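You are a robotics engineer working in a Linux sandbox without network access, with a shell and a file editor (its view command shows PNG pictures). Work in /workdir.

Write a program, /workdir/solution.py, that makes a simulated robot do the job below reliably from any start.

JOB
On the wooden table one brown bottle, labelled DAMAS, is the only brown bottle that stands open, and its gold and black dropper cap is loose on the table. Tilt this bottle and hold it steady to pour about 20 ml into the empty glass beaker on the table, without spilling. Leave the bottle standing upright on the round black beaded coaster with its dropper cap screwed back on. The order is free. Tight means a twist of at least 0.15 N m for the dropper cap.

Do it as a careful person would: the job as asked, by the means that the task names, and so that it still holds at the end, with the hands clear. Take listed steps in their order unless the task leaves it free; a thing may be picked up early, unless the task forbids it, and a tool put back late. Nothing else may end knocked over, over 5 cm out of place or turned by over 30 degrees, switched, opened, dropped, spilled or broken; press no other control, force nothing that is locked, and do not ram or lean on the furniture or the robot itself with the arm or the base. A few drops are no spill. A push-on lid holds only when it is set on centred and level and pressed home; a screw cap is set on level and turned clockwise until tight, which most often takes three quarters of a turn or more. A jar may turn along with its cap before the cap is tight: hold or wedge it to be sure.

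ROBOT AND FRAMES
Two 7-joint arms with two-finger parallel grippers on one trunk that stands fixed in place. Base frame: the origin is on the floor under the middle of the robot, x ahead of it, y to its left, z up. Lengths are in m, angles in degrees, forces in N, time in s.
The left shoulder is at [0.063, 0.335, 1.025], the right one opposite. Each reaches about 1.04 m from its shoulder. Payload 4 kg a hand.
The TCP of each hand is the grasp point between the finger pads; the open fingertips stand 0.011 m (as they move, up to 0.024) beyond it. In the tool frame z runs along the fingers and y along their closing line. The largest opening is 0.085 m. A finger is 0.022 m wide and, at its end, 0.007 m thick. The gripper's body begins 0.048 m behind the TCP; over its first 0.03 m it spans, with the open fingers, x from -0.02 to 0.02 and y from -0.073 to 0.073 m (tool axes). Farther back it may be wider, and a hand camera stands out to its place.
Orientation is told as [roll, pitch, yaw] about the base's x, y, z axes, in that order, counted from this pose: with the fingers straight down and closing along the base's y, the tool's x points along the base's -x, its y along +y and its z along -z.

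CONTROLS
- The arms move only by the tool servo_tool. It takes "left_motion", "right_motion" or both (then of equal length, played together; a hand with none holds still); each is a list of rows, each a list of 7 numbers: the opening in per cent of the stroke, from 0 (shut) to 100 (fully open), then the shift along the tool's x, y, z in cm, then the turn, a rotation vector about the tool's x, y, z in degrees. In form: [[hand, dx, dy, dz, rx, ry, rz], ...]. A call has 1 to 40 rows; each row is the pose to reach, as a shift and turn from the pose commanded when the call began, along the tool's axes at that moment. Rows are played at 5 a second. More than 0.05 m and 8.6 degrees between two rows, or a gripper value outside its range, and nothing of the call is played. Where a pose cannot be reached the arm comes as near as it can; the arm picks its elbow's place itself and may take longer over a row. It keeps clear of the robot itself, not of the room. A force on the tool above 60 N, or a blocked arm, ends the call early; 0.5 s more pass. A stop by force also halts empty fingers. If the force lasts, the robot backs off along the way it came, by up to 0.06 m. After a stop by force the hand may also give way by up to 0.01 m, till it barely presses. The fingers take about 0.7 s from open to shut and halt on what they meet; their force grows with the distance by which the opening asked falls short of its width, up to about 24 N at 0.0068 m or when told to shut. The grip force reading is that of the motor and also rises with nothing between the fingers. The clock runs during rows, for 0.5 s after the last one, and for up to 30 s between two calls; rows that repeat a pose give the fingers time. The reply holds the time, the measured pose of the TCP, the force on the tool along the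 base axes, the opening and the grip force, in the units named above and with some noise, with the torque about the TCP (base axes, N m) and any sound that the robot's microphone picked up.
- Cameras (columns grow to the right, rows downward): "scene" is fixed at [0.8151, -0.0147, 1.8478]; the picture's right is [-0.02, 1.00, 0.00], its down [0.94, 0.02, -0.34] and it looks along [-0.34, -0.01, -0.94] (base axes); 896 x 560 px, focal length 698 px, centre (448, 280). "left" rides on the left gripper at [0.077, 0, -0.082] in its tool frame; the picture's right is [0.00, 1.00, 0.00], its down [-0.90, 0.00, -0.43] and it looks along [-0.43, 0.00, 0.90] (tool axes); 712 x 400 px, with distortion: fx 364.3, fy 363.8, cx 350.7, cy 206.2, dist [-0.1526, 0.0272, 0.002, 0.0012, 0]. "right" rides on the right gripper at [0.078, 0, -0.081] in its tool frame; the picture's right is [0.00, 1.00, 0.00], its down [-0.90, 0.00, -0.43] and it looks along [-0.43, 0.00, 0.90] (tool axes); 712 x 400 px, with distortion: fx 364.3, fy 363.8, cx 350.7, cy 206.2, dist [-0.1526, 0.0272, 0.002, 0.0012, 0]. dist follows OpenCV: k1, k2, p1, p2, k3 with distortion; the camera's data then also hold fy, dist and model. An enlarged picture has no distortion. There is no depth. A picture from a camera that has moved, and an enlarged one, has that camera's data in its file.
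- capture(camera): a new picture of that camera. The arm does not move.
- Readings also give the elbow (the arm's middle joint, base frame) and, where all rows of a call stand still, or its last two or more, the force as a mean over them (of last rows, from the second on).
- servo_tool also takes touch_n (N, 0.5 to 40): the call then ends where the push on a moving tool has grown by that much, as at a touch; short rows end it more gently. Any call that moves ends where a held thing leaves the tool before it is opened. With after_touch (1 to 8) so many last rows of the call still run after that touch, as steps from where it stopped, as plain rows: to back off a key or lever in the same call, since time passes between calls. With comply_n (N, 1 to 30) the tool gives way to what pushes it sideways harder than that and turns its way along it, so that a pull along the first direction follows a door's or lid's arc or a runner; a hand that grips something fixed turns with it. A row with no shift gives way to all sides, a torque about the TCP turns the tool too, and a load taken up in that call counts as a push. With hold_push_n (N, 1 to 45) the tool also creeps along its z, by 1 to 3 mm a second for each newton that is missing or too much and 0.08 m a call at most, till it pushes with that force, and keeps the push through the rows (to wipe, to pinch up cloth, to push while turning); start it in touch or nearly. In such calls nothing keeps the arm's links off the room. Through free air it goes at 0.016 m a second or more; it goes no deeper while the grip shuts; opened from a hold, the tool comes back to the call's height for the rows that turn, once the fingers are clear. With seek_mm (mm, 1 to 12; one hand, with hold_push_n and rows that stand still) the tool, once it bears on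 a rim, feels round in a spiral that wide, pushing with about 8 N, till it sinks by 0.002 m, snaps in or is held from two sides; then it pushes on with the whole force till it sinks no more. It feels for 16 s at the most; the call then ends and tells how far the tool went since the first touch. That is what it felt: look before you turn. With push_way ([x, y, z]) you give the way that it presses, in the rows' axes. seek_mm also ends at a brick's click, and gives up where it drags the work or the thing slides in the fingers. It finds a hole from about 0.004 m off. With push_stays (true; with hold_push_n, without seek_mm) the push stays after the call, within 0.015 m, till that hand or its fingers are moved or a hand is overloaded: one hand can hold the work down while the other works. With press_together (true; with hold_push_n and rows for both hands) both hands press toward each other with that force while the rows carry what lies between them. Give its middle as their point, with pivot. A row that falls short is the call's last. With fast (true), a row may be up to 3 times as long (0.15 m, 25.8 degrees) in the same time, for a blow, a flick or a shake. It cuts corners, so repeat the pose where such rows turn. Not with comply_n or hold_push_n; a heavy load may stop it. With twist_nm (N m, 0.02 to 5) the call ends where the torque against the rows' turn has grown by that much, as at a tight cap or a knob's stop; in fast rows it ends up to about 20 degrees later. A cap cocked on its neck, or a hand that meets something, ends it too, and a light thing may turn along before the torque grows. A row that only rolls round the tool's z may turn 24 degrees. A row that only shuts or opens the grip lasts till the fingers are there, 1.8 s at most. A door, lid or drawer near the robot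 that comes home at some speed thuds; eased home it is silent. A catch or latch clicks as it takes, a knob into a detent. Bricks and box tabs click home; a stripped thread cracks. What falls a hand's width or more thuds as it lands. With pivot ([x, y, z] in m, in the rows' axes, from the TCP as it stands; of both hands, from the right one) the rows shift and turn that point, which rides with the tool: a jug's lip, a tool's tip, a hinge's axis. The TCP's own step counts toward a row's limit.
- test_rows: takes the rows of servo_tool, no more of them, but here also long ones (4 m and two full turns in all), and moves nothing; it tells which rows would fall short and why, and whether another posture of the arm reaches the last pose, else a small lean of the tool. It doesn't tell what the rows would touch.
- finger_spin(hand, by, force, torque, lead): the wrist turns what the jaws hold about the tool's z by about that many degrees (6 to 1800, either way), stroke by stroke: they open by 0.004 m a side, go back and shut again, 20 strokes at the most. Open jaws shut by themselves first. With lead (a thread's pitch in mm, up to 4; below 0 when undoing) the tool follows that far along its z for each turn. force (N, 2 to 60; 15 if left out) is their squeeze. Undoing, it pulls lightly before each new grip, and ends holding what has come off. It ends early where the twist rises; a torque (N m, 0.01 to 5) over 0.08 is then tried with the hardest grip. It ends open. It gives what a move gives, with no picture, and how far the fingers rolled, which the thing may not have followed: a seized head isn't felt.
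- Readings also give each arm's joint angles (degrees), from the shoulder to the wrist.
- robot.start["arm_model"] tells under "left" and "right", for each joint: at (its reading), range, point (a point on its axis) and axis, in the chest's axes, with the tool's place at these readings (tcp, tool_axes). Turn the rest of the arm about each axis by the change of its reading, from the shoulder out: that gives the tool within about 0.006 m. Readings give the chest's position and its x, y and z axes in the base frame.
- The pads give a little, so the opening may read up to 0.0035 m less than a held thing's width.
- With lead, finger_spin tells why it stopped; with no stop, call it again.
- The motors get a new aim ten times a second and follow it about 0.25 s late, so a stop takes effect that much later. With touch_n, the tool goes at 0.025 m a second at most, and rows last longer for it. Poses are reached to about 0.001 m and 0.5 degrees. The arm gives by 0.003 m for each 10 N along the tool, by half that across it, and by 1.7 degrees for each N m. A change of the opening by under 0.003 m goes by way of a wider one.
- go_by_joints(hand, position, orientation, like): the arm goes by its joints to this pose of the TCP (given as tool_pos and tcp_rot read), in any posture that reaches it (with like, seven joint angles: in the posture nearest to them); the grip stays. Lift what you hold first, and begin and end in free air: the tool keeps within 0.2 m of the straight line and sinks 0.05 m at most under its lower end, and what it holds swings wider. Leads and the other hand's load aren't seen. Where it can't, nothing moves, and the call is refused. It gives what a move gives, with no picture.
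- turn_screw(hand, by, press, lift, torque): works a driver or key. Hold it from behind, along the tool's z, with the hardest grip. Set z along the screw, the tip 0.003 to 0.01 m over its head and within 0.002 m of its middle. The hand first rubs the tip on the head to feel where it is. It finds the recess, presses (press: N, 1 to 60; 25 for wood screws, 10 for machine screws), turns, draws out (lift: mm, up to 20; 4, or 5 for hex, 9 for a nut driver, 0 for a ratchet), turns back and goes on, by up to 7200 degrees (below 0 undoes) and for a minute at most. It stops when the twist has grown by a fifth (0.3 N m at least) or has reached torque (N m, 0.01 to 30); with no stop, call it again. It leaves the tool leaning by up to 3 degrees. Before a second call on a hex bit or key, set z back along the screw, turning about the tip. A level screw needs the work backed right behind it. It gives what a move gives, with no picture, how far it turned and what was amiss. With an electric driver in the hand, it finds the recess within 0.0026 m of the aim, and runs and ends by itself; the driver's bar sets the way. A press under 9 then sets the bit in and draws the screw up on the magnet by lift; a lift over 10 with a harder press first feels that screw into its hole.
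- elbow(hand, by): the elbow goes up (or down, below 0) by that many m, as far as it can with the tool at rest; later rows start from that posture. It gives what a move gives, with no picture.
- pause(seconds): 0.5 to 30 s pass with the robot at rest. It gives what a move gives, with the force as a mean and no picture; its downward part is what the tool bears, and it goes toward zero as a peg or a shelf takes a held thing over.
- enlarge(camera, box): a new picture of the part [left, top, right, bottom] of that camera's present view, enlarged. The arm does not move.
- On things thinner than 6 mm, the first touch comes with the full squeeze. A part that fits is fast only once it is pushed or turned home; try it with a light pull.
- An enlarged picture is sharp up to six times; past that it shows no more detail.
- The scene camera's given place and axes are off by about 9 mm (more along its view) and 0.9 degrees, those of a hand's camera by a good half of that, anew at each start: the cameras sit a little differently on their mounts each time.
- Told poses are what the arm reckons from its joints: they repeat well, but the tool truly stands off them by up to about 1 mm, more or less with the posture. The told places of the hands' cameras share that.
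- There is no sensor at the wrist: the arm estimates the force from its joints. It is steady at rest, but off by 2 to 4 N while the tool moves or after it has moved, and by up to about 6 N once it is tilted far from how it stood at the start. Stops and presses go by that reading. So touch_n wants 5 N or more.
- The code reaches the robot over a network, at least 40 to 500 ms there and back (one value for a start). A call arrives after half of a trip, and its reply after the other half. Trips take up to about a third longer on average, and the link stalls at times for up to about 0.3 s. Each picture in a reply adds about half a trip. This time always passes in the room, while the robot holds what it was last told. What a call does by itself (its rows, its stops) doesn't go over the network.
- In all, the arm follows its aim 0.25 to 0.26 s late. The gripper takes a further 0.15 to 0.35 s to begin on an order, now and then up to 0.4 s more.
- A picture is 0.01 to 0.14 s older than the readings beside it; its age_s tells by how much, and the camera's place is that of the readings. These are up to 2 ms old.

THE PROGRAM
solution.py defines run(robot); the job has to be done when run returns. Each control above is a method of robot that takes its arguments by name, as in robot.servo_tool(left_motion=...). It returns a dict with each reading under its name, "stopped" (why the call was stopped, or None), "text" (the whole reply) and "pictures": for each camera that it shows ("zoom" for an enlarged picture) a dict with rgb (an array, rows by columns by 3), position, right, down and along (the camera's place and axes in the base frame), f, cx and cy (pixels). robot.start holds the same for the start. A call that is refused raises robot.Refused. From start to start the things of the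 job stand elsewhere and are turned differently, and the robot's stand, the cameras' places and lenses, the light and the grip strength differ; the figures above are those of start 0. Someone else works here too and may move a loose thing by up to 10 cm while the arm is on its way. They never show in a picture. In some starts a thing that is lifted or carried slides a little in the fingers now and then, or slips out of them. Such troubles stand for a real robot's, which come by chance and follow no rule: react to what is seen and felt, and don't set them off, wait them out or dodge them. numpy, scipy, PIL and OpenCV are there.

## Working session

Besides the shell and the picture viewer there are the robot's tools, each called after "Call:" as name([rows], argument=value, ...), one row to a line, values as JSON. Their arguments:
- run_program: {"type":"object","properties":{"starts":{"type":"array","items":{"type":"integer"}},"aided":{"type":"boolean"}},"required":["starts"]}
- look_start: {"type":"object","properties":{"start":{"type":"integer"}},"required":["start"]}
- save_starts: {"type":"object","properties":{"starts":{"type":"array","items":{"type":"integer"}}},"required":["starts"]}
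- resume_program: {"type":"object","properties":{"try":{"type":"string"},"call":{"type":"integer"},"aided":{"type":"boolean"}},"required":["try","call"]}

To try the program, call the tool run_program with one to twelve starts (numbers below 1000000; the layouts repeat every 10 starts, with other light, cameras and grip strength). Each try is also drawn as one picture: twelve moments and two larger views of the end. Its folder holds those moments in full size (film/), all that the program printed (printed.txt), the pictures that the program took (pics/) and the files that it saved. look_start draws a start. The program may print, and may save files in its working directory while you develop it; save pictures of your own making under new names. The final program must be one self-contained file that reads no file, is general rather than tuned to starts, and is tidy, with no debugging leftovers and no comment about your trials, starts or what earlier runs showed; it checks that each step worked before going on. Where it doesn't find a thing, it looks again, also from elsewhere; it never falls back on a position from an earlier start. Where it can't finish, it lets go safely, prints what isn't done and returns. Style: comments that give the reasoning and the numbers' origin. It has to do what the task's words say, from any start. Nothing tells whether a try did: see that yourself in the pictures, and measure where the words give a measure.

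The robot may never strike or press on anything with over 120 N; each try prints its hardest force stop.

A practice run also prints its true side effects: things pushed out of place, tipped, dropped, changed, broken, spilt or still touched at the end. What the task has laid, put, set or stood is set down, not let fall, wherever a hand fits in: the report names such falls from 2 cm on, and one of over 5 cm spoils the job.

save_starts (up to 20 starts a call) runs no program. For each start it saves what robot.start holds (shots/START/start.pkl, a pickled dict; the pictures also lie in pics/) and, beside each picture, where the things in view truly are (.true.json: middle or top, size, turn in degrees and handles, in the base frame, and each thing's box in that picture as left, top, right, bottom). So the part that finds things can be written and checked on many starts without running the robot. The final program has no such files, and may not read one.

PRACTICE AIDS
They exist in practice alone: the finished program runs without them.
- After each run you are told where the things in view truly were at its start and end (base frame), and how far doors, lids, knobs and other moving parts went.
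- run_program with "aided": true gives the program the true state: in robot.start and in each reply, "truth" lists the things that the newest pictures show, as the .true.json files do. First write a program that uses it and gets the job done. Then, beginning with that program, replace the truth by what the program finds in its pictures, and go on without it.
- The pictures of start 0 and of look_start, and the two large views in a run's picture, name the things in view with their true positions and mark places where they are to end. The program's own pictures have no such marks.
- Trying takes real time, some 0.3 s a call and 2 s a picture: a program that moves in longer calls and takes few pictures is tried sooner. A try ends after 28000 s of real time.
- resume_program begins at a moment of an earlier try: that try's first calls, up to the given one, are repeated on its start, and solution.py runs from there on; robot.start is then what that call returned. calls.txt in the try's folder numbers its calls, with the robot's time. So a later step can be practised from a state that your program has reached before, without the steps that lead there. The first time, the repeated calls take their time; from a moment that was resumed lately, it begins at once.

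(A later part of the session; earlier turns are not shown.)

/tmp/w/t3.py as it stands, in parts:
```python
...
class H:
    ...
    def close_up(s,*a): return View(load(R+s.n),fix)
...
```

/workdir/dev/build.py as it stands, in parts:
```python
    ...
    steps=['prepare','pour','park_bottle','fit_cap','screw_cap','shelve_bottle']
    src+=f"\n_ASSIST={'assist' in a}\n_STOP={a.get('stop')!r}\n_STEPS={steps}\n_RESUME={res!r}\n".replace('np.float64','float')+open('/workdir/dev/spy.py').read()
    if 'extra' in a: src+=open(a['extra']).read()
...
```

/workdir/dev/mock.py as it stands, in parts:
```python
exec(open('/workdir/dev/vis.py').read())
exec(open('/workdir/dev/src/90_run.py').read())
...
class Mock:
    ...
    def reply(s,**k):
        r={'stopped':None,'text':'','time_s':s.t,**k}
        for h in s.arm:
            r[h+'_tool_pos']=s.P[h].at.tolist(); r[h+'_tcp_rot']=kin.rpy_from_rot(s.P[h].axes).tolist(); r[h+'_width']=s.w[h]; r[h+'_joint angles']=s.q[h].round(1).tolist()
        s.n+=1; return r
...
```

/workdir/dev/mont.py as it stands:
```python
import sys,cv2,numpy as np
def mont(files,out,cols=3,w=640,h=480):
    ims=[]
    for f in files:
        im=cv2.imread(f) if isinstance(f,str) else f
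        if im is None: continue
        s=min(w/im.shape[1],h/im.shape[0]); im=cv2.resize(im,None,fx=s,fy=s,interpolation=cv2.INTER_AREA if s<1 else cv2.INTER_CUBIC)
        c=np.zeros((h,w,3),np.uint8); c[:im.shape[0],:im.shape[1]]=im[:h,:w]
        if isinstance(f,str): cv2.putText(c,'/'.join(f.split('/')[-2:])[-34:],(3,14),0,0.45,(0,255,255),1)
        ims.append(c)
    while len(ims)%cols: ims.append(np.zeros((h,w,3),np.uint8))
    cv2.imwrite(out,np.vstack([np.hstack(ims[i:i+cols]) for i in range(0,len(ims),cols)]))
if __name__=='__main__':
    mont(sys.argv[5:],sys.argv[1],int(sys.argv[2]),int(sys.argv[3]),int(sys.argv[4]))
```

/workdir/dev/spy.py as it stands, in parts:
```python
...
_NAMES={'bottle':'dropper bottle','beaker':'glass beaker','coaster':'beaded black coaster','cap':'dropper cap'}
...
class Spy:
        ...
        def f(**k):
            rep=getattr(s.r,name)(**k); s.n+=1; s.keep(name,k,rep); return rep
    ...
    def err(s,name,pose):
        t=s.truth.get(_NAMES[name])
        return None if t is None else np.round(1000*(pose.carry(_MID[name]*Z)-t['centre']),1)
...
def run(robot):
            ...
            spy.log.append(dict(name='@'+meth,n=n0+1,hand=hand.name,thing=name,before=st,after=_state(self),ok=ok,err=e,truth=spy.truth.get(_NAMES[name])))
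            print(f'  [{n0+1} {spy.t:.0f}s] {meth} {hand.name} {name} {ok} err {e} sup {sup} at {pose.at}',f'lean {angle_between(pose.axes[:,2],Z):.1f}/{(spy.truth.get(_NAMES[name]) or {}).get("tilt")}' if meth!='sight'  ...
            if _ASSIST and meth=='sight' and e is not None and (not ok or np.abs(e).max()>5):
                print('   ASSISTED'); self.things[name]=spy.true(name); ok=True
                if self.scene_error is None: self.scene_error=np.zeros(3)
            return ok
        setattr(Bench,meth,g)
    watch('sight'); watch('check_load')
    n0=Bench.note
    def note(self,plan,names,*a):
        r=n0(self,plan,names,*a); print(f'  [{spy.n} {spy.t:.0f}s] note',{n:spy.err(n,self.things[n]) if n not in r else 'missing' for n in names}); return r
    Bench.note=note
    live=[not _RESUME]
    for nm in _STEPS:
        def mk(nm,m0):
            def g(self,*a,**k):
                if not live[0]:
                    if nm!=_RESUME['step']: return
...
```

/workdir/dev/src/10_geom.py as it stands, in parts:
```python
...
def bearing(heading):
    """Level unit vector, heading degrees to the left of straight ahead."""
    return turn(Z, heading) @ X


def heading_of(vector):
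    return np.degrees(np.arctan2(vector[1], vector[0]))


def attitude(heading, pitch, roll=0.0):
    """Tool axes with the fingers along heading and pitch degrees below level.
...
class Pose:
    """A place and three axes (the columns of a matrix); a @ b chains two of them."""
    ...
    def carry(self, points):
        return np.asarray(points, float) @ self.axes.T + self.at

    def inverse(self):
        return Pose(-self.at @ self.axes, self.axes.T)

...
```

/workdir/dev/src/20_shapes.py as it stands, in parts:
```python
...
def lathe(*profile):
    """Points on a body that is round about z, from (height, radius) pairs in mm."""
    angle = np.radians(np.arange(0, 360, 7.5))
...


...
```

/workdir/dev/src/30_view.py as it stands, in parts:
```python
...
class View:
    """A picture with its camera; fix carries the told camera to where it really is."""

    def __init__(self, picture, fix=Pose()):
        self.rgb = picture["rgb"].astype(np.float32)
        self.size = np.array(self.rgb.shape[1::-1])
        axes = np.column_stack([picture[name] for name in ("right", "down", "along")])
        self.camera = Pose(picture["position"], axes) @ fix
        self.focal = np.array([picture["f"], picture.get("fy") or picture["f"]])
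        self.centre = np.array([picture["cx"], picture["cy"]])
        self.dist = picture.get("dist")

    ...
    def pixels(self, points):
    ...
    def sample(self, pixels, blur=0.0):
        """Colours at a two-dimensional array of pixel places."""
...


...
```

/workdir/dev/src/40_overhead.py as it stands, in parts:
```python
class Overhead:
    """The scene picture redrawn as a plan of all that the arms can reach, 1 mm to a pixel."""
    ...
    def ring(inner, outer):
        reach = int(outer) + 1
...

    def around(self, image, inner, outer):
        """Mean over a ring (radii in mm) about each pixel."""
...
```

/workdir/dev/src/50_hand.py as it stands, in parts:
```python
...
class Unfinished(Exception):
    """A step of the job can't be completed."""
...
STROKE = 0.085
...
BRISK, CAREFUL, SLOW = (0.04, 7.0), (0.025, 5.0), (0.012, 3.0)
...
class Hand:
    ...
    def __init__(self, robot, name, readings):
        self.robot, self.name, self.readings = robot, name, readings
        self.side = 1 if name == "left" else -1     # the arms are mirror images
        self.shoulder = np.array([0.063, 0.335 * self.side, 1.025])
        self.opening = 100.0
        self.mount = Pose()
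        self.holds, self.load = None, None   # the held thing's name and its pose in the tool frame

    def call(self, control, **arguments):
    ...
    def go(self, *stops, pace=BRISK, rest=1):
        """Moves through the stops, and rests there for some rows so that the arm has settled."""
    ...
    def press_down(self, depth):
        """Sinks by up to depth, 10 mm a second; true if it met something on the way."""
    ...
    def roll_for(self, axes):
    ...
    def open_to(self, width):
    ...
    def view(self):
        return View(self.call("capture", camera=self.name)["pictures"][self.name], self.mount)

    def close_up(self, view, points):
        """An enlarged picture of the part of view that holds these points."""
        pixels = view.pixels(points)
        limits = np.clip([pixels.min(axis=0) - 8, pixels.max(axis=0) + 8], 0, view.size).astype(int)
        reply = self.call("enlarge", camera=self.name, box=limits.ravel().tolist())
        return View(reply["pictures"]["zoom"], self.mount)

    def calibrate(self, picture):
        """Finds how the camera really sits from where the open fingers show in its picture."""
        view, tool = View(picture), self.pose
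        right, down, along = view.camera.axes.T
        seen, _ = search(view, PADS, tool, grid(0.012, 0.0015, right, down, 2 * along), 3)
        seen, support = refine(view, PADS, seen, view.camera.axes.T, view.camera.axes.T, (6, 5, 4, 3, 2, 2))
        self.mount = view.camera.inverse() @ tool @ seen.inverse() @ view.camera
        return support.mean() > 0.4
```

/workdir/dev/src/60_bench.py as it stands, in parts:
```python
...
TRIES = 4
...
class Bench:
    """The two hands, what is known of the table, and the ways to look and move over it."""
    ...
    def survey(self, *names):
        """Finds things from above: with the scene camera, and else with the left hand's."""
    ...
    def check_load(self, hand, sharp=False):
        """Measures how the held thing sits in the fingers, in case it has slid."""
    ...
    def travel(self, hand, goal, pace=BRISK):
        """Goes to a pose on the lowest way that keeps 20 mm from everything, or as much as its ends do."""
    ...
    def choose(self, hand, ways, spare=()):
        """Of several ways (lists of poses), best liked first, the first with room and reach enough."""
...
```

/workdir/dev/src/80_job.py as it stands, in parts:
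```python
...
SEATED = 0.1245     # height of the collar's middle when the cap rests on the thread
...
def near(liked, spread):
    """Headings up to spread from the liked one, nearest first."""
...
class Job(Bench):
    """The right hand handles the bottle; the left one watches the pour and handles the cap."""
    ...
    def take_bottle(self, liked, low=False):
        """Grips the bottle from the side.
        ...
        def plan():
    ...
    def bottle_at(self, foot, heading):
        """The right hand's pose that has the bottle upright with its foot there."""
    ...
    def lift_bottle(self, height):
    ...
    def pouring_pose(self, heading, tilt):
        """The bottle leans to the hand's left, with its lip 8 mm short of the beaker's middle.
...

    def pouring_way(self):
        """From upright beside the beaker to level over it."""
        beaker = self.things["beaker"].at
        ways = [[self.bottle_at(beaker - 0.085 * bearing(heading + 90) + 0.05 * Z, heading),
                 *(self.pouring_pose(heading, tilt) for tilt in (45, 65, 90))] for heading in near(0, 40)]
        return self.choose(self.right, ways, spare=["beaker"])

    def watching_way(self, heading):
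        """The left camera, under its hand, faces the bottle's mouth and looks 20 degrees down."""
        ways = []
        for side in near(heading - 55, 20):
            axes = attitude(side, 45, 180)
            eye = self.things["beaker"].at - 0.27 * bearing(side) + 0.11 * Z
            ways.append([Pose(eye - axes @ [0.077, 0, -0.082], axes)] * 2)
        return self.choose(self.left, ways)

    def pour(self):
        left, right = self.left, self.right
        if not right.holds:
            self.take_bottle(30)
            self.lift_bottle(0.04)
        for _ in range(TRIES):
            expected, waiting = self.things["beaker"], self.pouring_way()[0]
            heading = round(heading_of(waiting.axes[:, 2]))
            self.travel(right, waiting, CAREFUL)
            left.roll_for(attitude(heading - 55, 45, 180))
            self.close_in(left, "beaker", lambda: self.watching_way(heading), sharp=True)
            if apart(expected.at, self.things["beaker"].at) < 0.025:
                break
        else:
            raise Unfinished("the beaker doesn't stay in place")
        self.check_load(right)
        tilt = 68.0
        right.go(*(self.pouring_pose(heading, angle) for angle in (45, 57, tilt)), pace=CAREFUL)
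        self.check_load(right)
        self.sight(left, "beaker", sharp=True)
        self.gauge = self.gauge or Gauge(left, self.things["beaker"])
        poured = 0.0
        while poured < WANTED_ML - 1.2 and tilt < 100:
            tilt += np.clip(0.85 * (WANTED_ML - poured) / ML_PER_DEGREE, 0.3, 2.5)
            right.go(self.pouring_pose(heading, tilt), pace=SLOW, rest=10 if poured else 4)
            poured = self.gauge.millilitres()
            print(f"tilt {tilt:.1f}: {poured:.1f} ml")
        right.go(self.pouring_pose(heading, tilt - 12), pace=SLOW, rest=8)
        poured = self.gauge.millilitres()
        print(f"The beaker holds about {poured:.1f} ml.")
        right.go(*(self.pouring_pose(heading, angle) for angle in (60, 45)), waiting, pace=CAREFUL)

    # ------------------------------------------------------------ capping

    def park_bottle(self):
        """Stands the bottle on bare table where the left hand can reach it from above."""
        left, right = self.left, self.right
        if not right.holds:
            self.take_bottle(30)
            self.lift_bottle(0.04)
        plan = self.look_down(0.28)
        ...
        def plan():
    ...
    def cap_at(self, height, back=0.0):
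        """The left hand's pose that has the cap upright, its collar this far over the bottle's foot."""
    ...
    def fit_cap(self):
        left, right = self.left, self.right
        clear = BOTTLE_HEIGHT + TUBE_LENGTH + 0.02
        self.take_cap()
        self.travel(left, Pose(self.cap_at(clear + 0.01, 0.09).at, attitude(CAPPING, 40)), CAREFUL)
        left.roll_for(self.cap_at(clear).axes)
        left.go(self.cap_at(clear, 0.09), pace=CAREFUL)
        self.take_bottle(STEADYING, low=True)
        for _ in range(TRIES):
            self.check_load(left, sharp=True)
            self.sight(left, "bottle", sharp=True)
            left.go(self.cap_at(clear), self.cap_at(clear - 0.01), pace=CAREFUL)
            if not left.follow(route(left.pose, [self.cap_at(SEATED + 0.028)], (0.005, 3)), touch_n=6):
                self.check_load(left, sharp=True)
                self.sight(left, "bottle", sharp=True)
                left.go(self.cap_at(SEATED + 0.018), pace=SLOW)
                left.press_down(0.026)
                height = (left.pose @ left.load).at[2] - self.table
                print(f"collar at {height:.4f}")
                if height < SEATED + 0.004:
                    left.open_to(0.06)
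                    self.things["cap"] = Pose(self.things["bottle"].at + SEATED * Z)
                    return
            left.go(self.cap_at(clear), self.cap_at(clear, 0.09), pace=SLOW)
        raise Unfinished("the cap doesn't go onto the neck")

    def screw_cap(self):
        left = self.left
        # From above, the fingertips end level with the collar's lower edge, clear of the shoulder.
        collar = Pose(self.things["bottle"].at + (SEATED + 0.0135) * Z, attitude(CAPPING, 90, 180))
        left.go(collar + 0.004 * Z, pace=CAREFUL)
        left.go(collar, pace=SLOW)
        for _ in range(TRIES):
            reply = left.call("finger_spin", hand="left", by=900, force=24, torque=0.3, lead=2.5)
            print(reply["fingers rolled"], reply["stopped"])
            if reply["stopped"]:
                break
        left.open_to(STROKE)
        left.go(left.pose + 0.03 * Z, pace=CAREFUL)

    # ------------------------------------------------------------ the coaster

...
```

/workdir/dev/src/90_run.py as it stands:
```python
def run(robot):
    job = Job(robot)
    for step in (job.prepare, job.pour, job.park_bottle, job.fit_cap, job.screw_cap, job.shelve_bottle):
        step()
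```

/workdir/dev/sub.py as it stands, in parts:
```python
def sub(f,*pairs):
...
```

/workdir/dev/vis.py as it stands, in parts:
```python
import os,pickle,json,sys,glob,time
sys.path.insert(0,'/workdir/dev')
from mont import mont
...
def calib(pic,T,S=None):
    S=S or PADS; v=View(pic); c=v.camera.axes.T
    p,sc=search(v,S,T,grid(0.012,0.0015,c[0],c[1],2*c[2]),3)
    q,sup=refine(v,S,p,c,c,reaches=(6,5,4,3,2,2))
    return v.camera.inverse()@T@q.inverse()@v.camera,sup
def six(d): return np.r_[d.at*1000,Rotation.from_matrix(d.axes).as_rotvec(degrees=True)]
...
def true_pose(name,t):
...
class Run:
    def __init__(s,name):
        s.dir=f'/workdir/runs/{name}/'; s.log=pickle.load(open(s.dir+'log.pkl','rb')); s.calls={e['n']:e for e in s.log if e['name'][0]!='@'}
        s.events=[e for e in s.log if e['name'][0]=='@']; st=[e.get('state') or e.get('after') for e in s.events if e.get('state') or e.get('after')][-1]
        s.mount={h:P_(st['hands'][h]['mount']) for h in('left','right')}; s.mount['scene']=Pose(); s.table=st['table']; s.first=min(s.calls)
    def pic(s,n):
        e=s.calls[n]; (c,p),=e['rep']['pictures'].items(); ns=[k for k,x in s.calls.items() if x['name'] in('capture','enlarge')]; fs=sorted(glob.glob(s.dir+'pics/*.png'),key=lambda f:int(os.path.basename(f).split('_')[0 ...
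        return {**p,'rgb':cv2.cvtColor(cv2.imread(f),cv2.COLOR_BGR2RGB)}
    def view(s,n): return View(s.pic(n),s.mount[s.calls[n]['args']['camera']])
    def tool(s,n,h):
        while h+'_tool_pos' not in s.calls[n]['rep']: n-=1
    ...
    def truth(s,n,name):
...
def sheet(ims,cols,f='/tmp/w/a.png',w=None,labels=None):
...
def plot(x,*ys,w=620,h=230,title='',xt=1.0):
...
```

```bash
cd /workdir; cat dev/sub.py; cp -r dev/src dev/src_v1; cat > /tmp/w/e.py <<'E'
import sys; sys.path.insert(0,'/workdir/dev')
from sub import sub
sub('30_view.py',('''    """A picture with its camera; fix carries the told camera to where it really is."""

    def __init__(self, picture, fix=Pose()):''','''    """A picture with its camera, whose pose is the told one unless a better one is given."""

    def __init__(self, picture, camera=None):'''),
('self.camera = Pose(picture["position"], axes) @ fix','self.camera = camera or Pose(picture["position"], axes)'))
sub('50_hand.py',('        self.mount = Pose()\n','        self.mount = None                    # the camera\'s pose in the tool frame\n'),
('["pictures"][self.name], self.mount)','["pictures"][self.name], self.pose @ self.mount)'),
('return View(reply["pictures"]["zoom"], self.mount)','return View(reply["pictures"]["zoom"], view.camera)'),
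('self.mount = view.camera.inverse() @ tool @ seen.inverse() @ view.camera','self.mount = seen.inverse() @ view.camera'))
E
python3 /tmp/w/e.py
python3 - <<'E'
s=open('/workdir/dev/vis.py').read()
s=s.replace("s.mount['scene']=Pose(); s.table=st['table']; s.first=min(s.calls)","""s.table=st['table']; s.first=min(s.calls)
        for h in('left','right'):
            if np.linalg.norm(s.mount[h].at)<0.05:
                p=s.calls[0]['rep']['pictures'][h]; s.mount[h]=s.tool(0,h).inverse()@Pose(p['position'],np.column_stack([p[k] for k in('right','down','along')]))@s.mount[h]""")
s=s.replace("def view(s,n): return View(s.pic(n),s.mount[s.calls[n]['args']['camera']])","""def view(s,n):
        h=s.calls[n]['args']['camera']; return View(s.pic(n),None if h=='scene' else s.tool(n,h)@s.mount[h])""")
s=s.replace("return v.camera.inverse()@T@q.inverse()@v.camera,sup","return q.inverse()@v.camera,sup")
open('/workdir/dev/vis.py','w').write(s)
E
cat > dev/src/70_gauge.py <<'E'
# ---------------------------------------------------------------- the beaker from the side

# The glass shows by thin dark lines: one up each wall and one round the foot (radii, height; m).
WALL_LINE, FOOT_LINE, FOOT_HEIGHT = 0.0231, 0.0235, 0.001
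BORE, BEAKER_FLOOR = 0.0239, 0.0015     # inner radius by the spacing of the scale, and floor


def dark_line(profile, span):
    """How much darker each place of a profile is than those span entries to either side."""
    padded = np.pad(profile, span, mode="edge")
    return np.minimum(padded[:-2 * span], padded[2 * span:]) - profile


def arc(radius, heading, spread):
    return radius * np.array([bearing(heading + angle) for angle in np.linspace(-spread, spread, 41)])


def locate_glass(view, guess):
    """The beaker's foot, from a close side view of it, up to 12 mm from a guess; or None."""
    def tone(points):
        return np.log(view.sample(view.pixels(points), 0.7).mean(-1) + 5)

    eye = view.camera.at
    side = bearing(heading_of(guess - eye) + 90)
    across, heights = np.arange(-0.042, 0.042, 0.0001), np.arange(0.010, 0.036, 0.0005)
    # The median over the height keeps upright lines and drops wood grain and things behind.
    slope = np.median(np.gradient(tone(guess + np.outer(across, side) + heights[:, None, None] * Z), axis=1), 0)
    line = np.maximum(dark_line(np.cumsum(slope), 7), 0)
    busy = np.convolve(np.abs(slope), np.ones(11), "same")
    # The glass ends in an edge 2 mm outside each wall line, and beyond that the picture is calm.
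    walls = [np.sqrt(line * np.roll(busy, 19 * way)) - np.roll(busy, 35 * way) for way in (1, -1)]
    scales = (across - across[:, None]) / (2 * WALL_LINE)
    pairs = np.where(np.abs(scales - 1) < 0.07, walls[0][:, None] + walls[1], -1)
    first, second = np.unravel_index(pairs.argmax(), pairs.shape)
    # The walls' spacing gives the distance, and then the foot's line gives the height.
    foot = eye + (guess + (across[first] + across[second]) / 2 * side - eye) / scales[first, second]
    foot[2] = guess[2]
    lifts = np.arange(-0.006, 0.006, 0.0001)
    rim = dark_line(tone(foot + arc(FOOT_LINE, heading_of(eye - foot), 60) + lifts[:, None, None] * Z).mean(1), 7)
    locate_glass.q=(walls[0][first], walls[1][second], rim.max())
    if min(walls[0][first], walls[1][second], rim.max()) < 0.015:
        return None
    return foot + (lifts[rim.argmax()] - FOOT_HEIGHT) * Z


def millilitres(view, foot):
    """The beaker's contents, by the far edge of the surface.

    The liquid looks bluer than the wood behind it, whereas a shadow only darkens the wood.
    """
    heights = np.arange(-0.002, 0.028, 0.0002)
    points = foot + arc(BORE, heading_of(foot - view.camera.at), 55) + heights[:, None, None] * Z
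    colours = np.log(view.sample(view.pixels(points), 1.0) + 5)
    blue = cv2.blur(colours[..., 2] - colours[..., 0], (1, 7))
    # The clip keeps the blue scale and drops on the wall from outvoting a whole arc.
    steps = np.clip(blue[:-10] - blue[10:], -0.15, 0.15).mean(axis=1)
    millilitres.q=(heights[5:-5],steps)
    if steps.max() < 0.04:
        return 0.0
    return max(0.0, 1e6 * np.pi * BORE ** 2 * (heights[5 + steps.argmax()] - BEAKER_FLOOR))
E
cat > /tmp/w/g.py <<'E'
exec(open('/workdir/dev/vis.py').read())
rng=np.random.default_rng(0); ims=[]
for s in (10,11,12,13,14,15):
    r=Run(f'012_start{s}')
    st={e['step']:e['n'] for e in r.events if e['name']=='@step'}
    e=[e for e in r.events if e['name']=='@sight' and e['thing']=='beaker'][-1]; t=true_pose('beaker',e['truth'])
    ns=[n for n,c in r.calls.items() if c['name']=='enlarge' and e['n']+1<n<st['park_bottle']]
    cur=[]
    for n in ns[-5:]:
        v=r.view(n); a=bearing(heading_of(t.at-v.camera.at)); l=np.cross(Z,a); f=lambda d: np.round([1000*d@a,1000*d@l,1000*d[2]],1)
        out=[]
        for k in range(4):
            g=t.at+(k>0)*np.r_[rng.uniform(-.01,.01,2),rng.uniform(-.002,.002)]
            p=locate_glass(v,g); out.append(None if p is None else f(p-t.at))
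            if k==0: p0=p; q=np.round(locate_glass.q,3)
        ml=millilitres(v,p0); cur.append(millilitres.q[1])
        print(s,n,*out,q,'ml %.1f'%ml,millilitres.q[1].max().round(3))
    ims.append(plot(millilitres.q[0]*1000,*cur,title=str(s),xt=2,h=300))
sheet(ims,3)
E
python3 /tmp/w/g.py
```

```text
def sub(f,*pairs):
    f='/workdir/dev/src/'+f if '/' not in f else f
    s=open(f).read()
    for a,b in pairs:
        assert s.count(a)==1,(f,a,s.count(a))
        s=s.replace(a,b)
    open(f,'w').write(s)
10 27 [-0.6 -0.6  0.3] [-0.2 -0.6  0.1] [-0.5 -0.7  0.3] [-1.1 -0.7  0.5] [0.454 0.241 0.191] ml 2.3 0.069
10 29 [-0.  -0.7  0. ] [ 0.3 -0.7 -0.1] [-0.5 -0.7  0.3] [-0.2 -0.6  0.1] [0.475 0.243 0.189] ml 2.3 0.07
10 31 [-0.  -0.6  0. ] [-0.3 -0.7  0.1] [-0.6 -0.6  0.3] [-0.  -0.7  0. ] [0.451 0.232 0.182] ml 2.3 0.068
10 33 [-0.6 -0.6  0.3] [-0.5 -0.6  0.2] [-0.4 -0.7  0.2] [ 0.3 -0.7 -0.1] [0.474 0.228 0.208] ml 2.3 0.072
11 38 [0.6 0.1 0. ] [0.3 0.1 0. ] [0.4 0.1 0.1] [0.1 0.  0.2] [0.254 0.318 0.264] ml 2.3 0.046
11 40 [ 0.6 -0.1  0.1] [ 0.6 -0.   0.1] [0.6 0.  0.1] [ 0.5 -0.   0.1] [0.253 0.32  0.258] ml 2.3 0.045
11 42 [ 0.6 -0.1  0.1] [ 0.1 -0.1  0.3] [ 0.7 -0.1  0. ] [ 0.1 -0.1  0.3] [0.254 0.333 0.245] ml 2.3 0.045
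11 44 [ 0.6 -0.1  0.1] [ 0.6 -0.1  0.1] [ 0.3 -0.1  0.3] [-0.1 -0.1  0.4] [0.254 0.309 0.284] ml 2.3 0.05
12 28 [1.7 0.5 0.5] [1.8 0.5 0.4] [1.5 0.4 0.7] [1.4 0.5 0.6] [0.255 0.207 0.132] ml 3.1 0.052
12 30 [1.7 0.5 0.5] [2.1 0.5 0.4] [1.7 0.5 0.5] [2.2 0.5 0.3] [0.257 0.211 0.133] ml 3.1 0.05
12 32 [1.7 0.5 0.5] [1.2 0.5 0.7] [1.5 0.5 0.6] [1.4 0.5 0.6] [0.245 0.22  0.157] ml 3.1 0.057
13 28 [-0.6  0.2  1.7] [-0.3  0.3  1.6] [-0.2  0.2  1.5] [-0.4  0.3  1.6] [0.309 0.21  0.268] ml 2.3 0.057
13 30 [-0.   0.2  1.5] [-0.2  0.2  1.5] [-0.6  0.3  1.7] [0.1 0.2 1.4] [0.323 0.203 0.265] ml 2.3 0.055
13 32 [-0.6  0.2  1.7] [-0.4  0.3  1.6] [-0.2  0.2  1.6] [-0.   0.3  1.6] [0.306 0.209 0.243] ml 2.3 0.053
13 34 [-0.6  0.2  1.7] [-0.1  0.2  1.4] [-0.5  0.2  1.6] [-0.7  0.1  1.7] [0.337 0.232 0.293] ml 2.3 0.058
14 28 [-0.6  0.   1.4] [-0.8  0.   1.6] [-0.9  0.   1.6] [-0.4  0.   1.4] [0.139 0.049 0.086] ml 3.1 0.052
14 30 [-0.6 -0.   1.4] [-0.3 -0.   1.3] [-0.7 -0.1  1.5] [-0.7 -0.   1.5] [0.125 0.052 0.092] ml 2.7 0.052
14 32 [-0.6 -0.3  1.4] [-0.8 -0.3  1.5] [-1.2 -0.3  1.8] [-0.4 -0.3  1.4] [0.122 0.047 0.094] ml 2.7 0.052
14 34 [-0.6 -0.2  1.4] [-1.  -0.3  1.6] [-1.  -0.2  1.6] [-0.7 -0.3  1.5] [0.152 0.047 0.116] ml 2.7 0.056
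15 74 [-0.  -1.8  0.5] [ 0.  -1.8  0.5] [-0.5 -1.7  0.8] [-0.3 -1.9  0.7] [0.303 0.118 0.274] ml 2.3 0.048
15 76 [-0.  -1.8  0.5] [-0.  -1.7  0.5] [-0.1 -1.8  0.6] [-0.1 -1.8  0.5] [0.302 0.117 0.244] ml 2.3 0.061
15 78 [-0.  -1.8 -0.4] [ 0.  -1.8 -0.4] [-0.4 -1.8 -0.2] [ 0.2 -1.8 -0.5] [0.312 0.121 0.048] ml 14.5 0.06
15 80 [ 0.6 -1.9 -0.6] [ 0.8 -1.8 -0.8] [ 0.2 -1.8 -0.4] [ 0.2 -1.9 -0.5] [0.302 0.126 0.044] ml 24.2 0.093
15 82 [ 1.2 -1.9 -0.1] [ 0.9 -2.  -0.1] [ 1.2 -2.  -0.2] [ 1.  -1.9 -0. ] [0.297 0.129 0.055] ml 20.3 0.15
```

View /tmp/w/a.png

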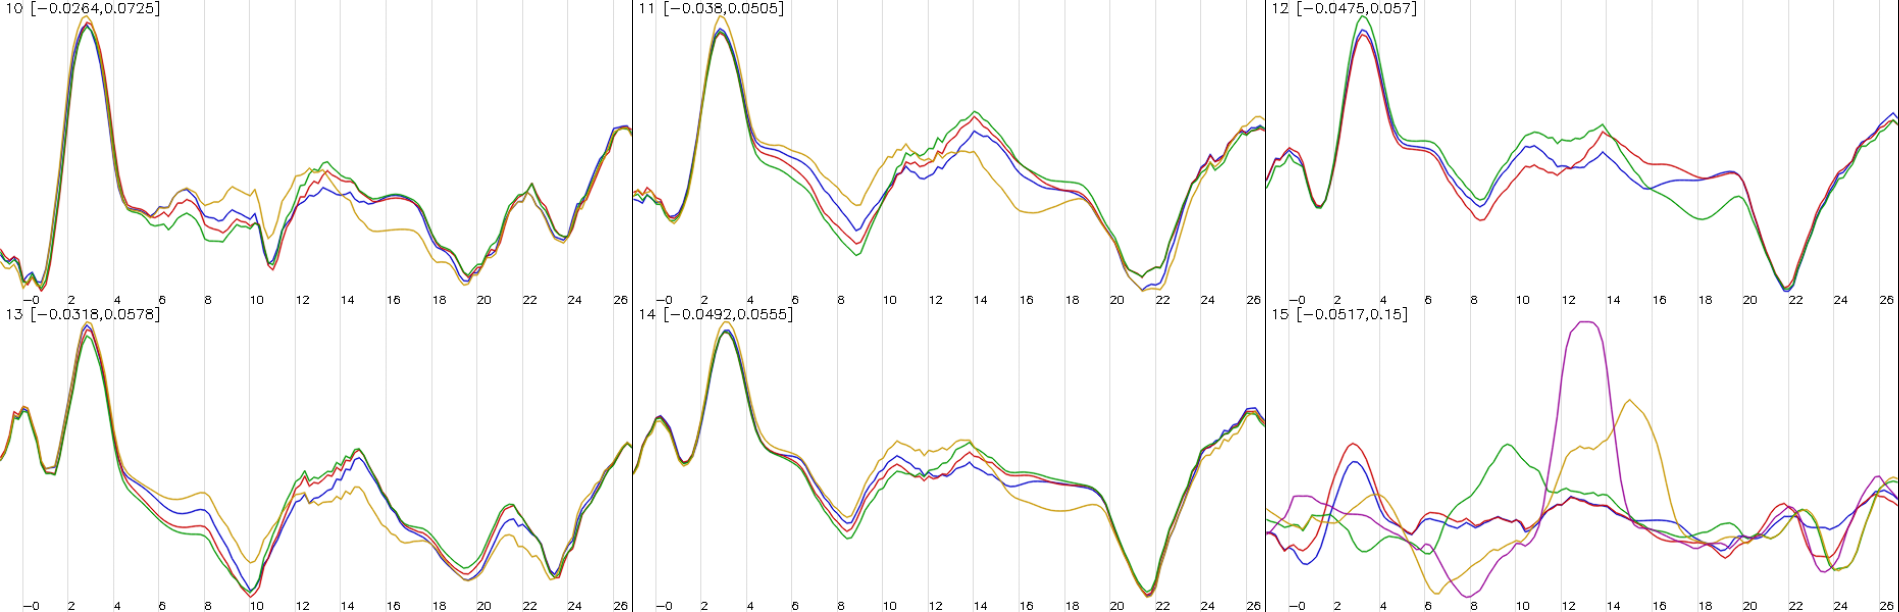

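```bash
cd /workdir; cat > /tmp/w/e.py <<'E'
import sys,re; sys.path.insert(0,'/workdir/dev')
from sub import sub
s=open('/workdir/dev/src/80_job.py').read()
a=s.index('    def pouring_way(self):'); b=s.index('    # ------------------------------------------------------------ capping')
s=s[:a]+'''    def pouring_way(self):
        """From upright beside the beaker, and higher than its rim, to level over it."""
        beaker = self.things["beaker"].at
        ways = [[self.bottle_at(beaker - 0.085 * bearing(heading + 90) + 0.085 * Z, heading),
                 *(self.pouring_pose(heading, tilt) for tilt in (45, 65, 90))] for heading in near(0, 40)]
        return self.choose(self.right, ways, spare=["beaker"])

    def watching_pose(self, heading):
        """The left camera, under its hand, faces the bottle's mouth and looks 20 degrees down."""
        ways = []
        for side in near(heading - 55, 20):
            axes = attitude(side, 45, 180)
            eye = self.things["beaker"].at - 0.27 * bearing(side) + 0.11 * Z
            ways.append([Pose(eye - axes @ [0.077, 0, -0.082], axes)])
        return self.choose(self.left, ways)[0]

    def beaker_picture(self):
        return self.left.close_up(self.whole, self.things["beaker"].carry(lathe((-2, 30), (30, 30))))

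    def sight_beaker(self):
        self.whole = self.left.view()
        self.foot = locate_glass(self.beaker_picture(), self.things["beaker"].at)
        if self.foot is not None:
            self.things["beaker"] = Pose([*self.foot[:2], self.table])
        return self.foot is not None

    def line_up(self):
        left, right = self.left, self.right
        for _ in range(TRIES):
            waiting = self.pouring_way()[0]
            heading = round(heading_of(waiting.axes[:, 2]))
            self.travel(right, waiting, CAREFUL)
            left.roll_for(attitude(heading - 55, 45, 180))
            self.travel(left, self.watching_pose(heading))
            if self.sight_beaker():
                self.check_load(right)
                right.go(*(self.pouring_pose(heading, angle) for angle in (45, 57, 68)), pace=CAREFUL)
                self.check_load(right)
                if self.sight_beaker():
                    return heading, waiting
                right.go(right.pose + 0.05 * Z, waiting, pace=CAREFUL)
            self.survey("beaker")
        raise Unfinished("the beaker doesn't stay in place")

    def pour(self):
        left, right = self.left, self.right
        if not right.holds:
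            self.take_bottle(30)
            self.lift_bottle(0.04)
        heading, waiting = self.line_up()
        tilt, poured = 78.0, 0.0
        while poured < 19 and tilt < 95:
            tilt += 1.5
            right.go(self.pouring_pose(heading, tilt), pace=SLOW, rest=3)
            for k in range(4 if tilt > 83 else 1):
                if k:
                    right.call("pause", seconds=1.2)
                poured = millilitres(self.beaker_picture(), self.foot)
                print(f"tilt {tilt:.1f} t {right.readings['time_s']:.1f}: {poured:.1f} ml", millilitres.q[1].max().round(3))
        right.go(self.pouring_pose(heading, tilt - 12), pace=SLOW, rest=8)
        poured = millilitres(self.beaker_picture(), self.foot)
        print(f"The beaker holds about {poured:.1f} ml.")
        left.view()
        right.go(*(self.pouring_pose(heading, angle) for angle in (60, 45)), waiting, pace=CAREFUL)

'''+s[b:]
open('/workdir/dev/src/80_job.py','w').write(s)
sub('80_job.py',('''            left.go(self.cap_at(clear), self.cap_at(clear - 0.01), pace=CAREFUL)
''','''            left.go(self.cap_at(clear), self.cap_at(clear - 0.01), pace=CAREFUL)
            right.view()
'''),('''                left.go(self.cap_at(SEATED + 0.018), pace=SLOW)
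                left.press_down(0.026)
''','''                right.view()
                left.go(self.cap_at(SEATED + 0.018), pace=SLOW)
                right.view()
                left.view()
                left.press_down(0.026)
                right.view()
'''),('''        left.open_to(STROKE)
        left.go(left.pose + 0.03 * Z, pace=CAREFUL)
''','''        left.open_to(STROKE)
        left.go(left.pose + 0.03 * Z, pace=CAREFUL)
        self.right.view()
'''),('''        left.go(collar + 0.004 * Z, pace=CAREFUL)
''','''        self.right.view()
        left.go(collar + 0.004 * Z, pace=CAREFUL)
'''))
sub('/workdir/dev/spy.py',("    n0=Bench.note\n","""    sb=Job.sight_beaker
    def sb1(self):
        ok=sb(self); print(f'  [{spy.n} {spy.t:.0f}s] beaker',ok,spy.err('beaker',self.things['beaker']),np.round(locate_glass.q,3),self.foot)
        spy.log.append(dict(name='@beaker',n=spy.n,foot=self.foot,truth=spy.truth.get(_NAMES['beaker']))); return ok
    Job.sight_beaker=sb1
    n0=Bench.note
"""))
E
python3 /tmp/w/e.py
cat > /tmp/w/g.py <<'E'
exec(open('/workdir/dev/vis.py').read())
r=Run('012_start14')
for n in range(54,87):
    c=r.calls[n]['rep']
    if 'left_joint angles' in c and r.calls[n]['args'].get('left_motion'): print(n,np.round(c['left_joint angles']),c['left_tool_pos'],np.round(c['left_tcp_rot']),np.round(c['left_elbow'],2))
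print(open('/workdir/runs/012_start14/calls.txt').read()[-700:])
for s in (10,11,12,13):
    r=Run(f'012_start{s}'); n=[e['n'] for e in r.events if e.get('step')=='screw_cap'][0]
    for k in (n,n+1,n+2,n+3): print(s,k,np.round(r.calls[k]['rep']['left_joint angles']),r.calls[k]['rep']['left_tool_pos'])
r=Run('012_start14'); v=r.view(38); o=Overhead(v,r.table); 
cv2.imwrite('/tmp/w/a.png',np.hstack([cv2.resize(v.rgb.astype(np.uint8)[...,::-1],(1068,600)),(np.exp(o.plan(0.0145)[0])-8).clip(0,255).astype(np.uint8)[:,400:,::-1]]))
E
python3 /tmp/w/g.py
```

```text
54 [164. -32. 124. 102.  76.  43. -79.] [0.6503, 0.1597, 1.0021] [   0.   40. -180.] [0.28 0.38 1.38]
57 [167. -38. 129.  99.  81.  42. -82.] [0.679, 0.1594, 0.9681] [ -0.  40. 180.] [0.31 0.37 1.36]
58 [167. -38. 128. 100.  81.  42. -82.] [0.6788, 0.1597, 0.9681] [   0.   40. -180.] [0.31 0.37 1.36]
59 [165. -36. 125.  97.  76.  45. -76.] [0.6791, 0.1598, 0.9984] [   0.   40. -180.] [0.3  0.38 1.37]
60 [101. -48.  60.  96.  44.  58.  -2.] [0.5563, 0.3095, 1.2081] [ -0.  50. 144.] [0.13 0.63 1.31]
61 [123. -68.  38.  96.  74.  88.  68.] [0.5563, 0.3089, 1.2077] [-50.   0.  55.] [0.28 0.65 1.19]
62 [129. -72.  31.  96.  81.  98. 155.] [0.5563, 0.309, 1.2083] [ -1. -50. -34.] [0.32 0.63 1.16]
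63 [129. -73.  31.  98.  81.  97. 155.] [0.5553, 0.3097, 1.1971] [ -1. -50. -34.] [0.32 0.64 1.15]
76 [139. -72.  40.  90.  89.  92. 158.] [0.6329, 0.2556, 1.1891] [  0. -49. -35.] [0.37 0.59 1.16]
77 [137. -81.  44. 101.  93.  88. 154.] [0.6336, 0.256, 1.1025] [ -0. -49. -35.] [0.37 0.61 1.09]
82 [137. -82.  44. 102.  94.  89. 154.] [0.6322, 0.2565, 1.0932] [ -1. -48. -34.] [0.37 0.61 1.09]
83 [136. -84.  46. 104.  95.  88. 153.] [0.632, 0.2569, 1.0757] [ -1. -48. -34.] [0.37 0.61 1.07]
84 [136. -84.  46. 104.  95.  88. 153.] [0.632, 0.2569, 1.0757] [ -1. -48. -34.] [0.37 0.61 1.07]
85 [163. -64.  70.  49.  82. 118. 175.] [0.6436, 0.2478, 1.0796] [  0.  -4. -35.] [0.42 0.43 1.22]
86 [164. -64.  70.  49.  82. 118. 175.] [0.6418, 0.2465, 1.0791] [  0.  -4. -35.] [0.42 0.43 1.22]
53 92.6 s capture
54 94.7 s servo_tool
55 94.8 s capture
56 95.6 s enlarge
57 97.6 s servo_tool
58 99.0 s servo_tool
59 100.7 s servo_tool
60 104.5 s servo_tool
61 106.6 s servo_tool
62 109.0 s servo_tool
63 110.3 s servo_tool
64 111.1 s servo_tool
65 114.0 s servo_tool
66 114.1 s capture
67 115.8 s servo_tool
68 115.8 s capture
69 118.4 s servo_tool
70 120.6 s servo_tool
71 120.7 s capture
72 121.2 s capture
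73 121.5 s enlarge
74 121.6 s capture
75 121.8 s enlarge
76 124.0 s servo_tool
77 128.6 s servo_tool
78 128.6 s capture
79 129.0 s enlarge
80 129.1 s capture
81 129.3 s enlarge
82 130.7 s servo_tool
83 133.7 s servo_tool
84 134.9 s servo_tool
85 137.6 s servo_tool
86 138.6 s servo_tool

10 92 [134. -83.  44. 112.  93.  89. 147.] [0.5913, 0.2549, 1.074]
10 93 [160. -57.  83.  55.  65. 114. 173.] [0.601, 0.2471, 1.0822]
10 94 [159. -57.  83.  55.  65. 113. 173.] [0.6011, 0.2482, 1.0782]
10 95 [159. -50. 100.  56.  51. 105.  19.] [0.5983, 0.2489, 1.0755]
11 91 [133. -82.  44. 110.  91.  89. 150.] [0.5892, 0.2599, 1.076]
11 92 [159. -57.  81.  55.  66. 114. 173.] [0.6003, 0.2519, 1.0822]
11 93 [159. -58.  82.  56.  66. 114. 173.] [0.6015, 0.252, 1.0778]
11 94 [157. -50.  98.  58.  52. 104.  25.] [0.5993, 0.2534, 1.0756]
12 79 [130. -85.  41. 110.  90.  91. 153.] [0.5876, 0.2959, 1.0778]
12 80 [155. -59.  78.  56.  68. 116. 176.] [0.5997, 0.2878, 1.0821]
12 81 [155. -58.  80.  57.  66. 114. 175.] [0.5996, 0.2878, 1.0789]
12 82 [154. -49.  99.  58.  50. 104.  21.] [0.5981, 0.2887, 1.0773]
13 81 [135. -84.  42. 111.  93.  92. 148.] [0.5904, 0.2561, 1.0758]
13 82 [160. -57.  82.  54.  66. 114. 173.] [0.6025, 0.2486, 1.0815]
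13 83 [159. -58.  81.  56.  66. 114. 172.] [0.6021, 0.2495, 1.0778]
13 84 [158. -49. 100.  58.  50. 104.  17.] [0.5994, 0.2495, 1.0755]
```

View /tmp/w/a.png

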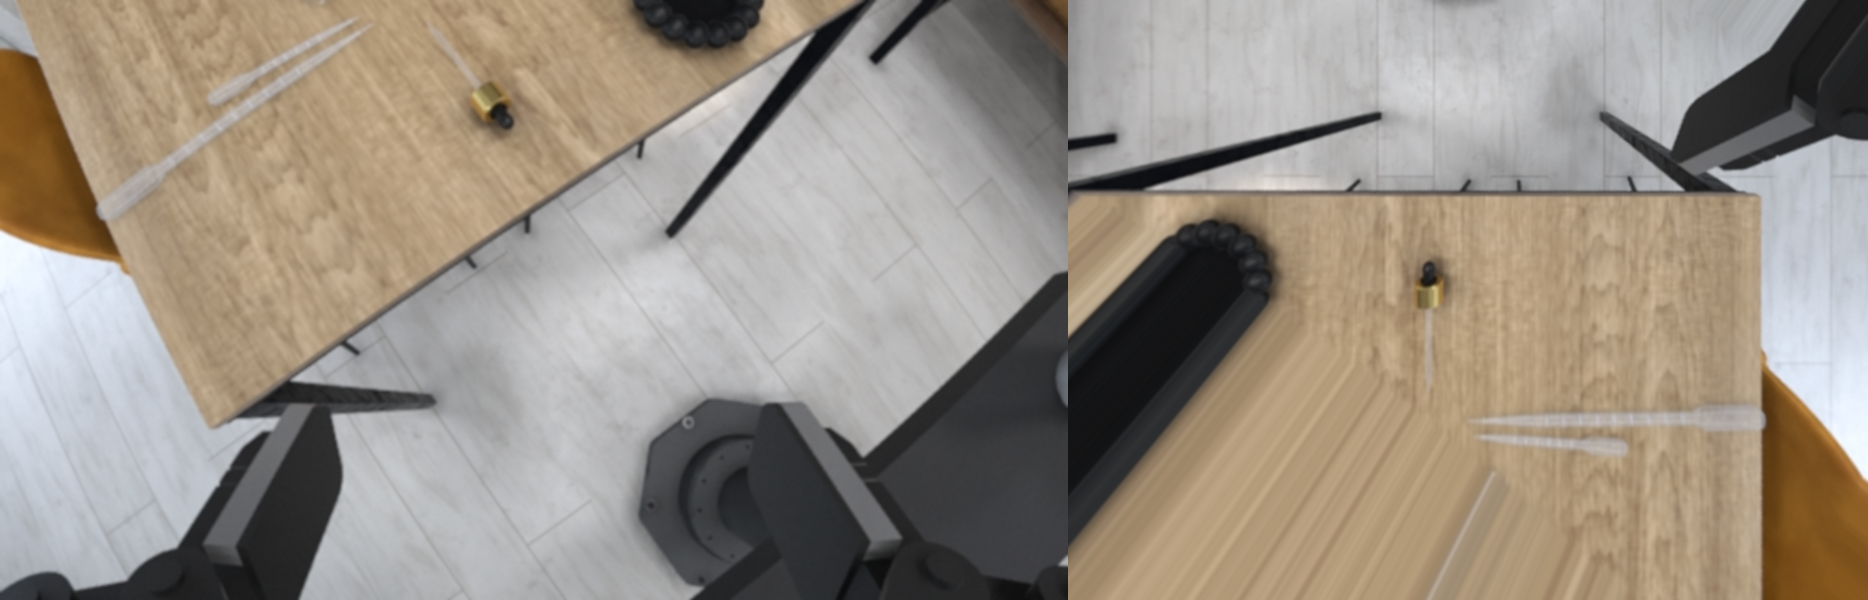

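```bash
cd /workdir; cat dev/mock.py | head -80; cat > /tmp/w/g.py <<'E'
exec(open('/workdir/dev/vis.py').read())
r=Run('012_start14'); v=r.view(38); o=Overhead(v,r.table); self=o
plan,seen=o.plan(0.0145); tone = (plan - self.wood).astype(np.float32); grey = tone.mean(-1); dark = np.clip(-grey / 0.4 - 0.75, 0, 1)
gold = np.clip((tone[..., 1] - tone[..., 2]) / 0.12 - 0.5, 0, 1)
gold = cv2.morphologyEx(gold, cv2.MORPH_CLOSE, np.ones((11, 11), np.uint8))
bulb = self.around(dark, 0, 7) - self.around(dark, 11, 17)
a=self.around(gold, 0, 15) - self.around(gold, 20, 28); b=cv2.dilate(bulb, self.ring(17, 23))
print(np.minimum(a,b)[280:300,750:770].max(),a[394,1105],b[394,1105])
f=lambda x:np.clip(x*255,0,255).astype(np.uint8)[150:,600:]
cv2.imwrite('/tmp/w/a.png',np.hstack([f(gold),f(dark),f(o.top*.5+o.bare*.5)]))
E
python3 /tmp/w/g.py
```

```text
exec(open('/workdir/dev/vis.py').read())
exec(open('/workdir/dev/src/90_run.py').read())
import kin
from scipy.spatial import cKDTree
class Refused(Exception): pass
class Mock:
    Refused=Refused
    def __init__(s,i,verbose=False):
        s.start=pickle.load(open(f'/workdir/shots/{i}/start.pkl','rb')); s.T=layout(i); s.v=verbose
        s.arm={h:kin.Arm(s.start,h) for h in('left','right')}; s.q={h:np.array(s.start[h+'_joint angles']) for h in s.arm}
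        s.P={h:told(s.start,h) for h in s.arm}; s.w={h:0.085 for h in s.arm}; s.held={}; s.t=0; s.n=0; s.gap=(1,None); s.qmax={h:np.zeros(7) for h in s.arm}; s.phase=''; s.pics=0; s.notes=[]; s.clear=(1,None)
    def reply(s,**k):
        r={'stopped':None,'text':'','time_s':s.t,**k}
        for h in s.arm:
            r[h+'_tool_pos']=s.P[h].at.tolist(); r[h+'_tcp_rot']=kin.rpy_from_rot(s.P[h].axes).tolist(); r[h+'_width']=s.w[h]; r[h+'_joint angles']=s.q[h].round(1).tolist()
        s.n+=1; return r
    def put(s,h,P):
        q,ok=s.arm[h].ik(P.at,P.axes,s.q[h])
        if not ok: s.notes.append(('ik',s.phase,h,P.at.round(3),q.round()))
        if np.abs(q-s.q[h]).max()>30: s.notes.append(('jump',s.phase,h,s.q[h].round(),q.round()))
        s.q[h]=q; s.P[h]=P; s.qmax[h]=np.maximum(s.qmax[h],np.abs(q))
        if h in s.held: s.T[s.held[h][0]]=P@s.held[h][1]
        a=s.P['left'].carry(s.job.left.bulk()[:-100:2]); b=s.P['right'].carry(s.job.right.bulk()[:-50:2])
        d=cKDTree(a).query(b,distance_upper_bound=0.06)[0].min()
        if d<s.gap[0]: s.gap=(round(d,3),s.phase)
        hand=getattr(s.job,h); c=s.job.clearance(hand,[P],spare=['bottle','cap'] if s.phase in('fit_cap','screw_cap') else ['bottle'] if h=='right' else [])
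        if s.v and c<0.005: print('      low',round(c,3),P.at,{n:round(s.job.clearance(hand,[P],spare=[m for m in s.T if m!=n]),3) for n in s.T})
        s.cl[(s.phase,h)]=min(s.cl.get((s.phase,h),1),round(c,3))
    def servo_tool(s,touch_n=None,**k):
        (name,rows),=k.items(); h=name.split('_')[0]; P0=s.P[h]; prev=Pose(); assert len(rows)<=40
        for r in rows:
            st=Pose(np.array(r[1:4])/100,Rotation.from_rotvec(r[4:],degrees=True).as_matrix())
            lim=24 if not any(r[1:6]) else 8.6
            assert np.linalg.norm(st.at-prev.at)<=0.05 and st.degrees_to(prev)<=lim,(r,st.degrees_to(prev)); prev=st
            s.put(h,P0@st); s.t+=0.2
            if touch_n and h in s.held:
                n=s.held[h][0]; z=s.T[n].at[2]-0.94
                if z<=(0.1245 if n=='cap' else 0.01 if apart(s.T[n].at,s.T['coaster'].at)<0.03 else 0): s.t+=0.8; return s.reply(stopped='touch')
        if rows[-1][0]==0 and h not in s.held:
            n='bottle' if h=='right' else 'cap'; s.held[h]=(n,s.P[h].inverse()@s.T[n]); s.w[h]=GRIP_WIDTH[n]; s.t+=1
        elif rows[-1][0]>0: s.held.pop(h,None); s.w[h]=rows[-1][0]*0.00085
        s.t+=0.8
        if s.v: print(s.phase,h,round(s.t),s.P[h].at,s.q[h].round())
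        return s.reply()
    def go_by_joints(s,hand,position,orientation,like):
        R=kin.rot_from_rpy(orientation); q,ok=s.arm[hand].ik(np.array(position),R,like)
        if s.v: print('joints',s.q[hand].round(),q.round(),ok)
        s.q[hand]=q; s.P[hand]=Pose(position,R); s.t+=6; return s.reply()
    def finger_spin(s,**k):
        s.t+=41; P=s.P['left']
        for a in range(0,90,10): s.put('left',P@Pose(axes=turn(Z,a)))
        for a in range(90,-1,-10): s.put('left',P@Pose(axes=turn(Z,a)))
        return s.reply(stopped='the twist at the wrist rose',**{'fingers rolled':357})
def main(i,verbose=False,shift=None):
    m=Mock(i,verbose); m.cl={}
    for k,v in (shift or {}).items(): m.T[k]=m.T[k]+v
    class Plan:
        def open_places(s,margin):
            e=0.55 if m.T['cap'].at[0]<0.66 else 0.6
            return np.array([[x,y,0.94] for x in np.arange(e+margin,0.75,0.01) for y in np.arange(0.1,0.37,0.01)])
    def see(s,*a,**k):
        m.pics+=1; s.things.update({n:m.T[n] for n in m.T if n in s.things or s.scene_error is None}); s.scene_error=np.zeros(3); return True
    Bench.survey=see; Bench.sight=see; Bench.note=lambda s,*a:[]; Bench.check_load=lambda s,*a,**k:True
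    Hand.calibrate=lambda s,p:True; Hand.view=lambda s:None
    class G:
        def __init__(s,*a):pass
        def millilitres(s): return max(0,5.5*(angle_between(m.T['bottle'].axes[:,2],Z)-85))
    globals()['Gauge']=G; globals()['Overhead']=lambda *a:Plan()
    job=m.job=Job(m); times=[]
    import io,contextlib
    for st in STEPS:
        m.phase=st
        with contextlib.redirect_stdout(sys.stdout if verbose else io.StringIO()): getattr(job,st)()
        times.append(round(m.t))
    print(i,times,m.n,'gap',m.gap,'L',m.qmax['left'].round(),'R',m.qmax['right'].round())
    print('   ',{k:float(v) for k,v in m.cl.items() if v<0.02})
    for n in m.notes[:4]: print('   ',n)
STEPS=['prepare','pour','park_bottle','fit_cap','screw_cap','shelve_bottle']
if __name__=='__main__':
    if len(sys.argv)>1: main(int(sys.argv[1]),True)
0.674559 0.581948 0.495445
```

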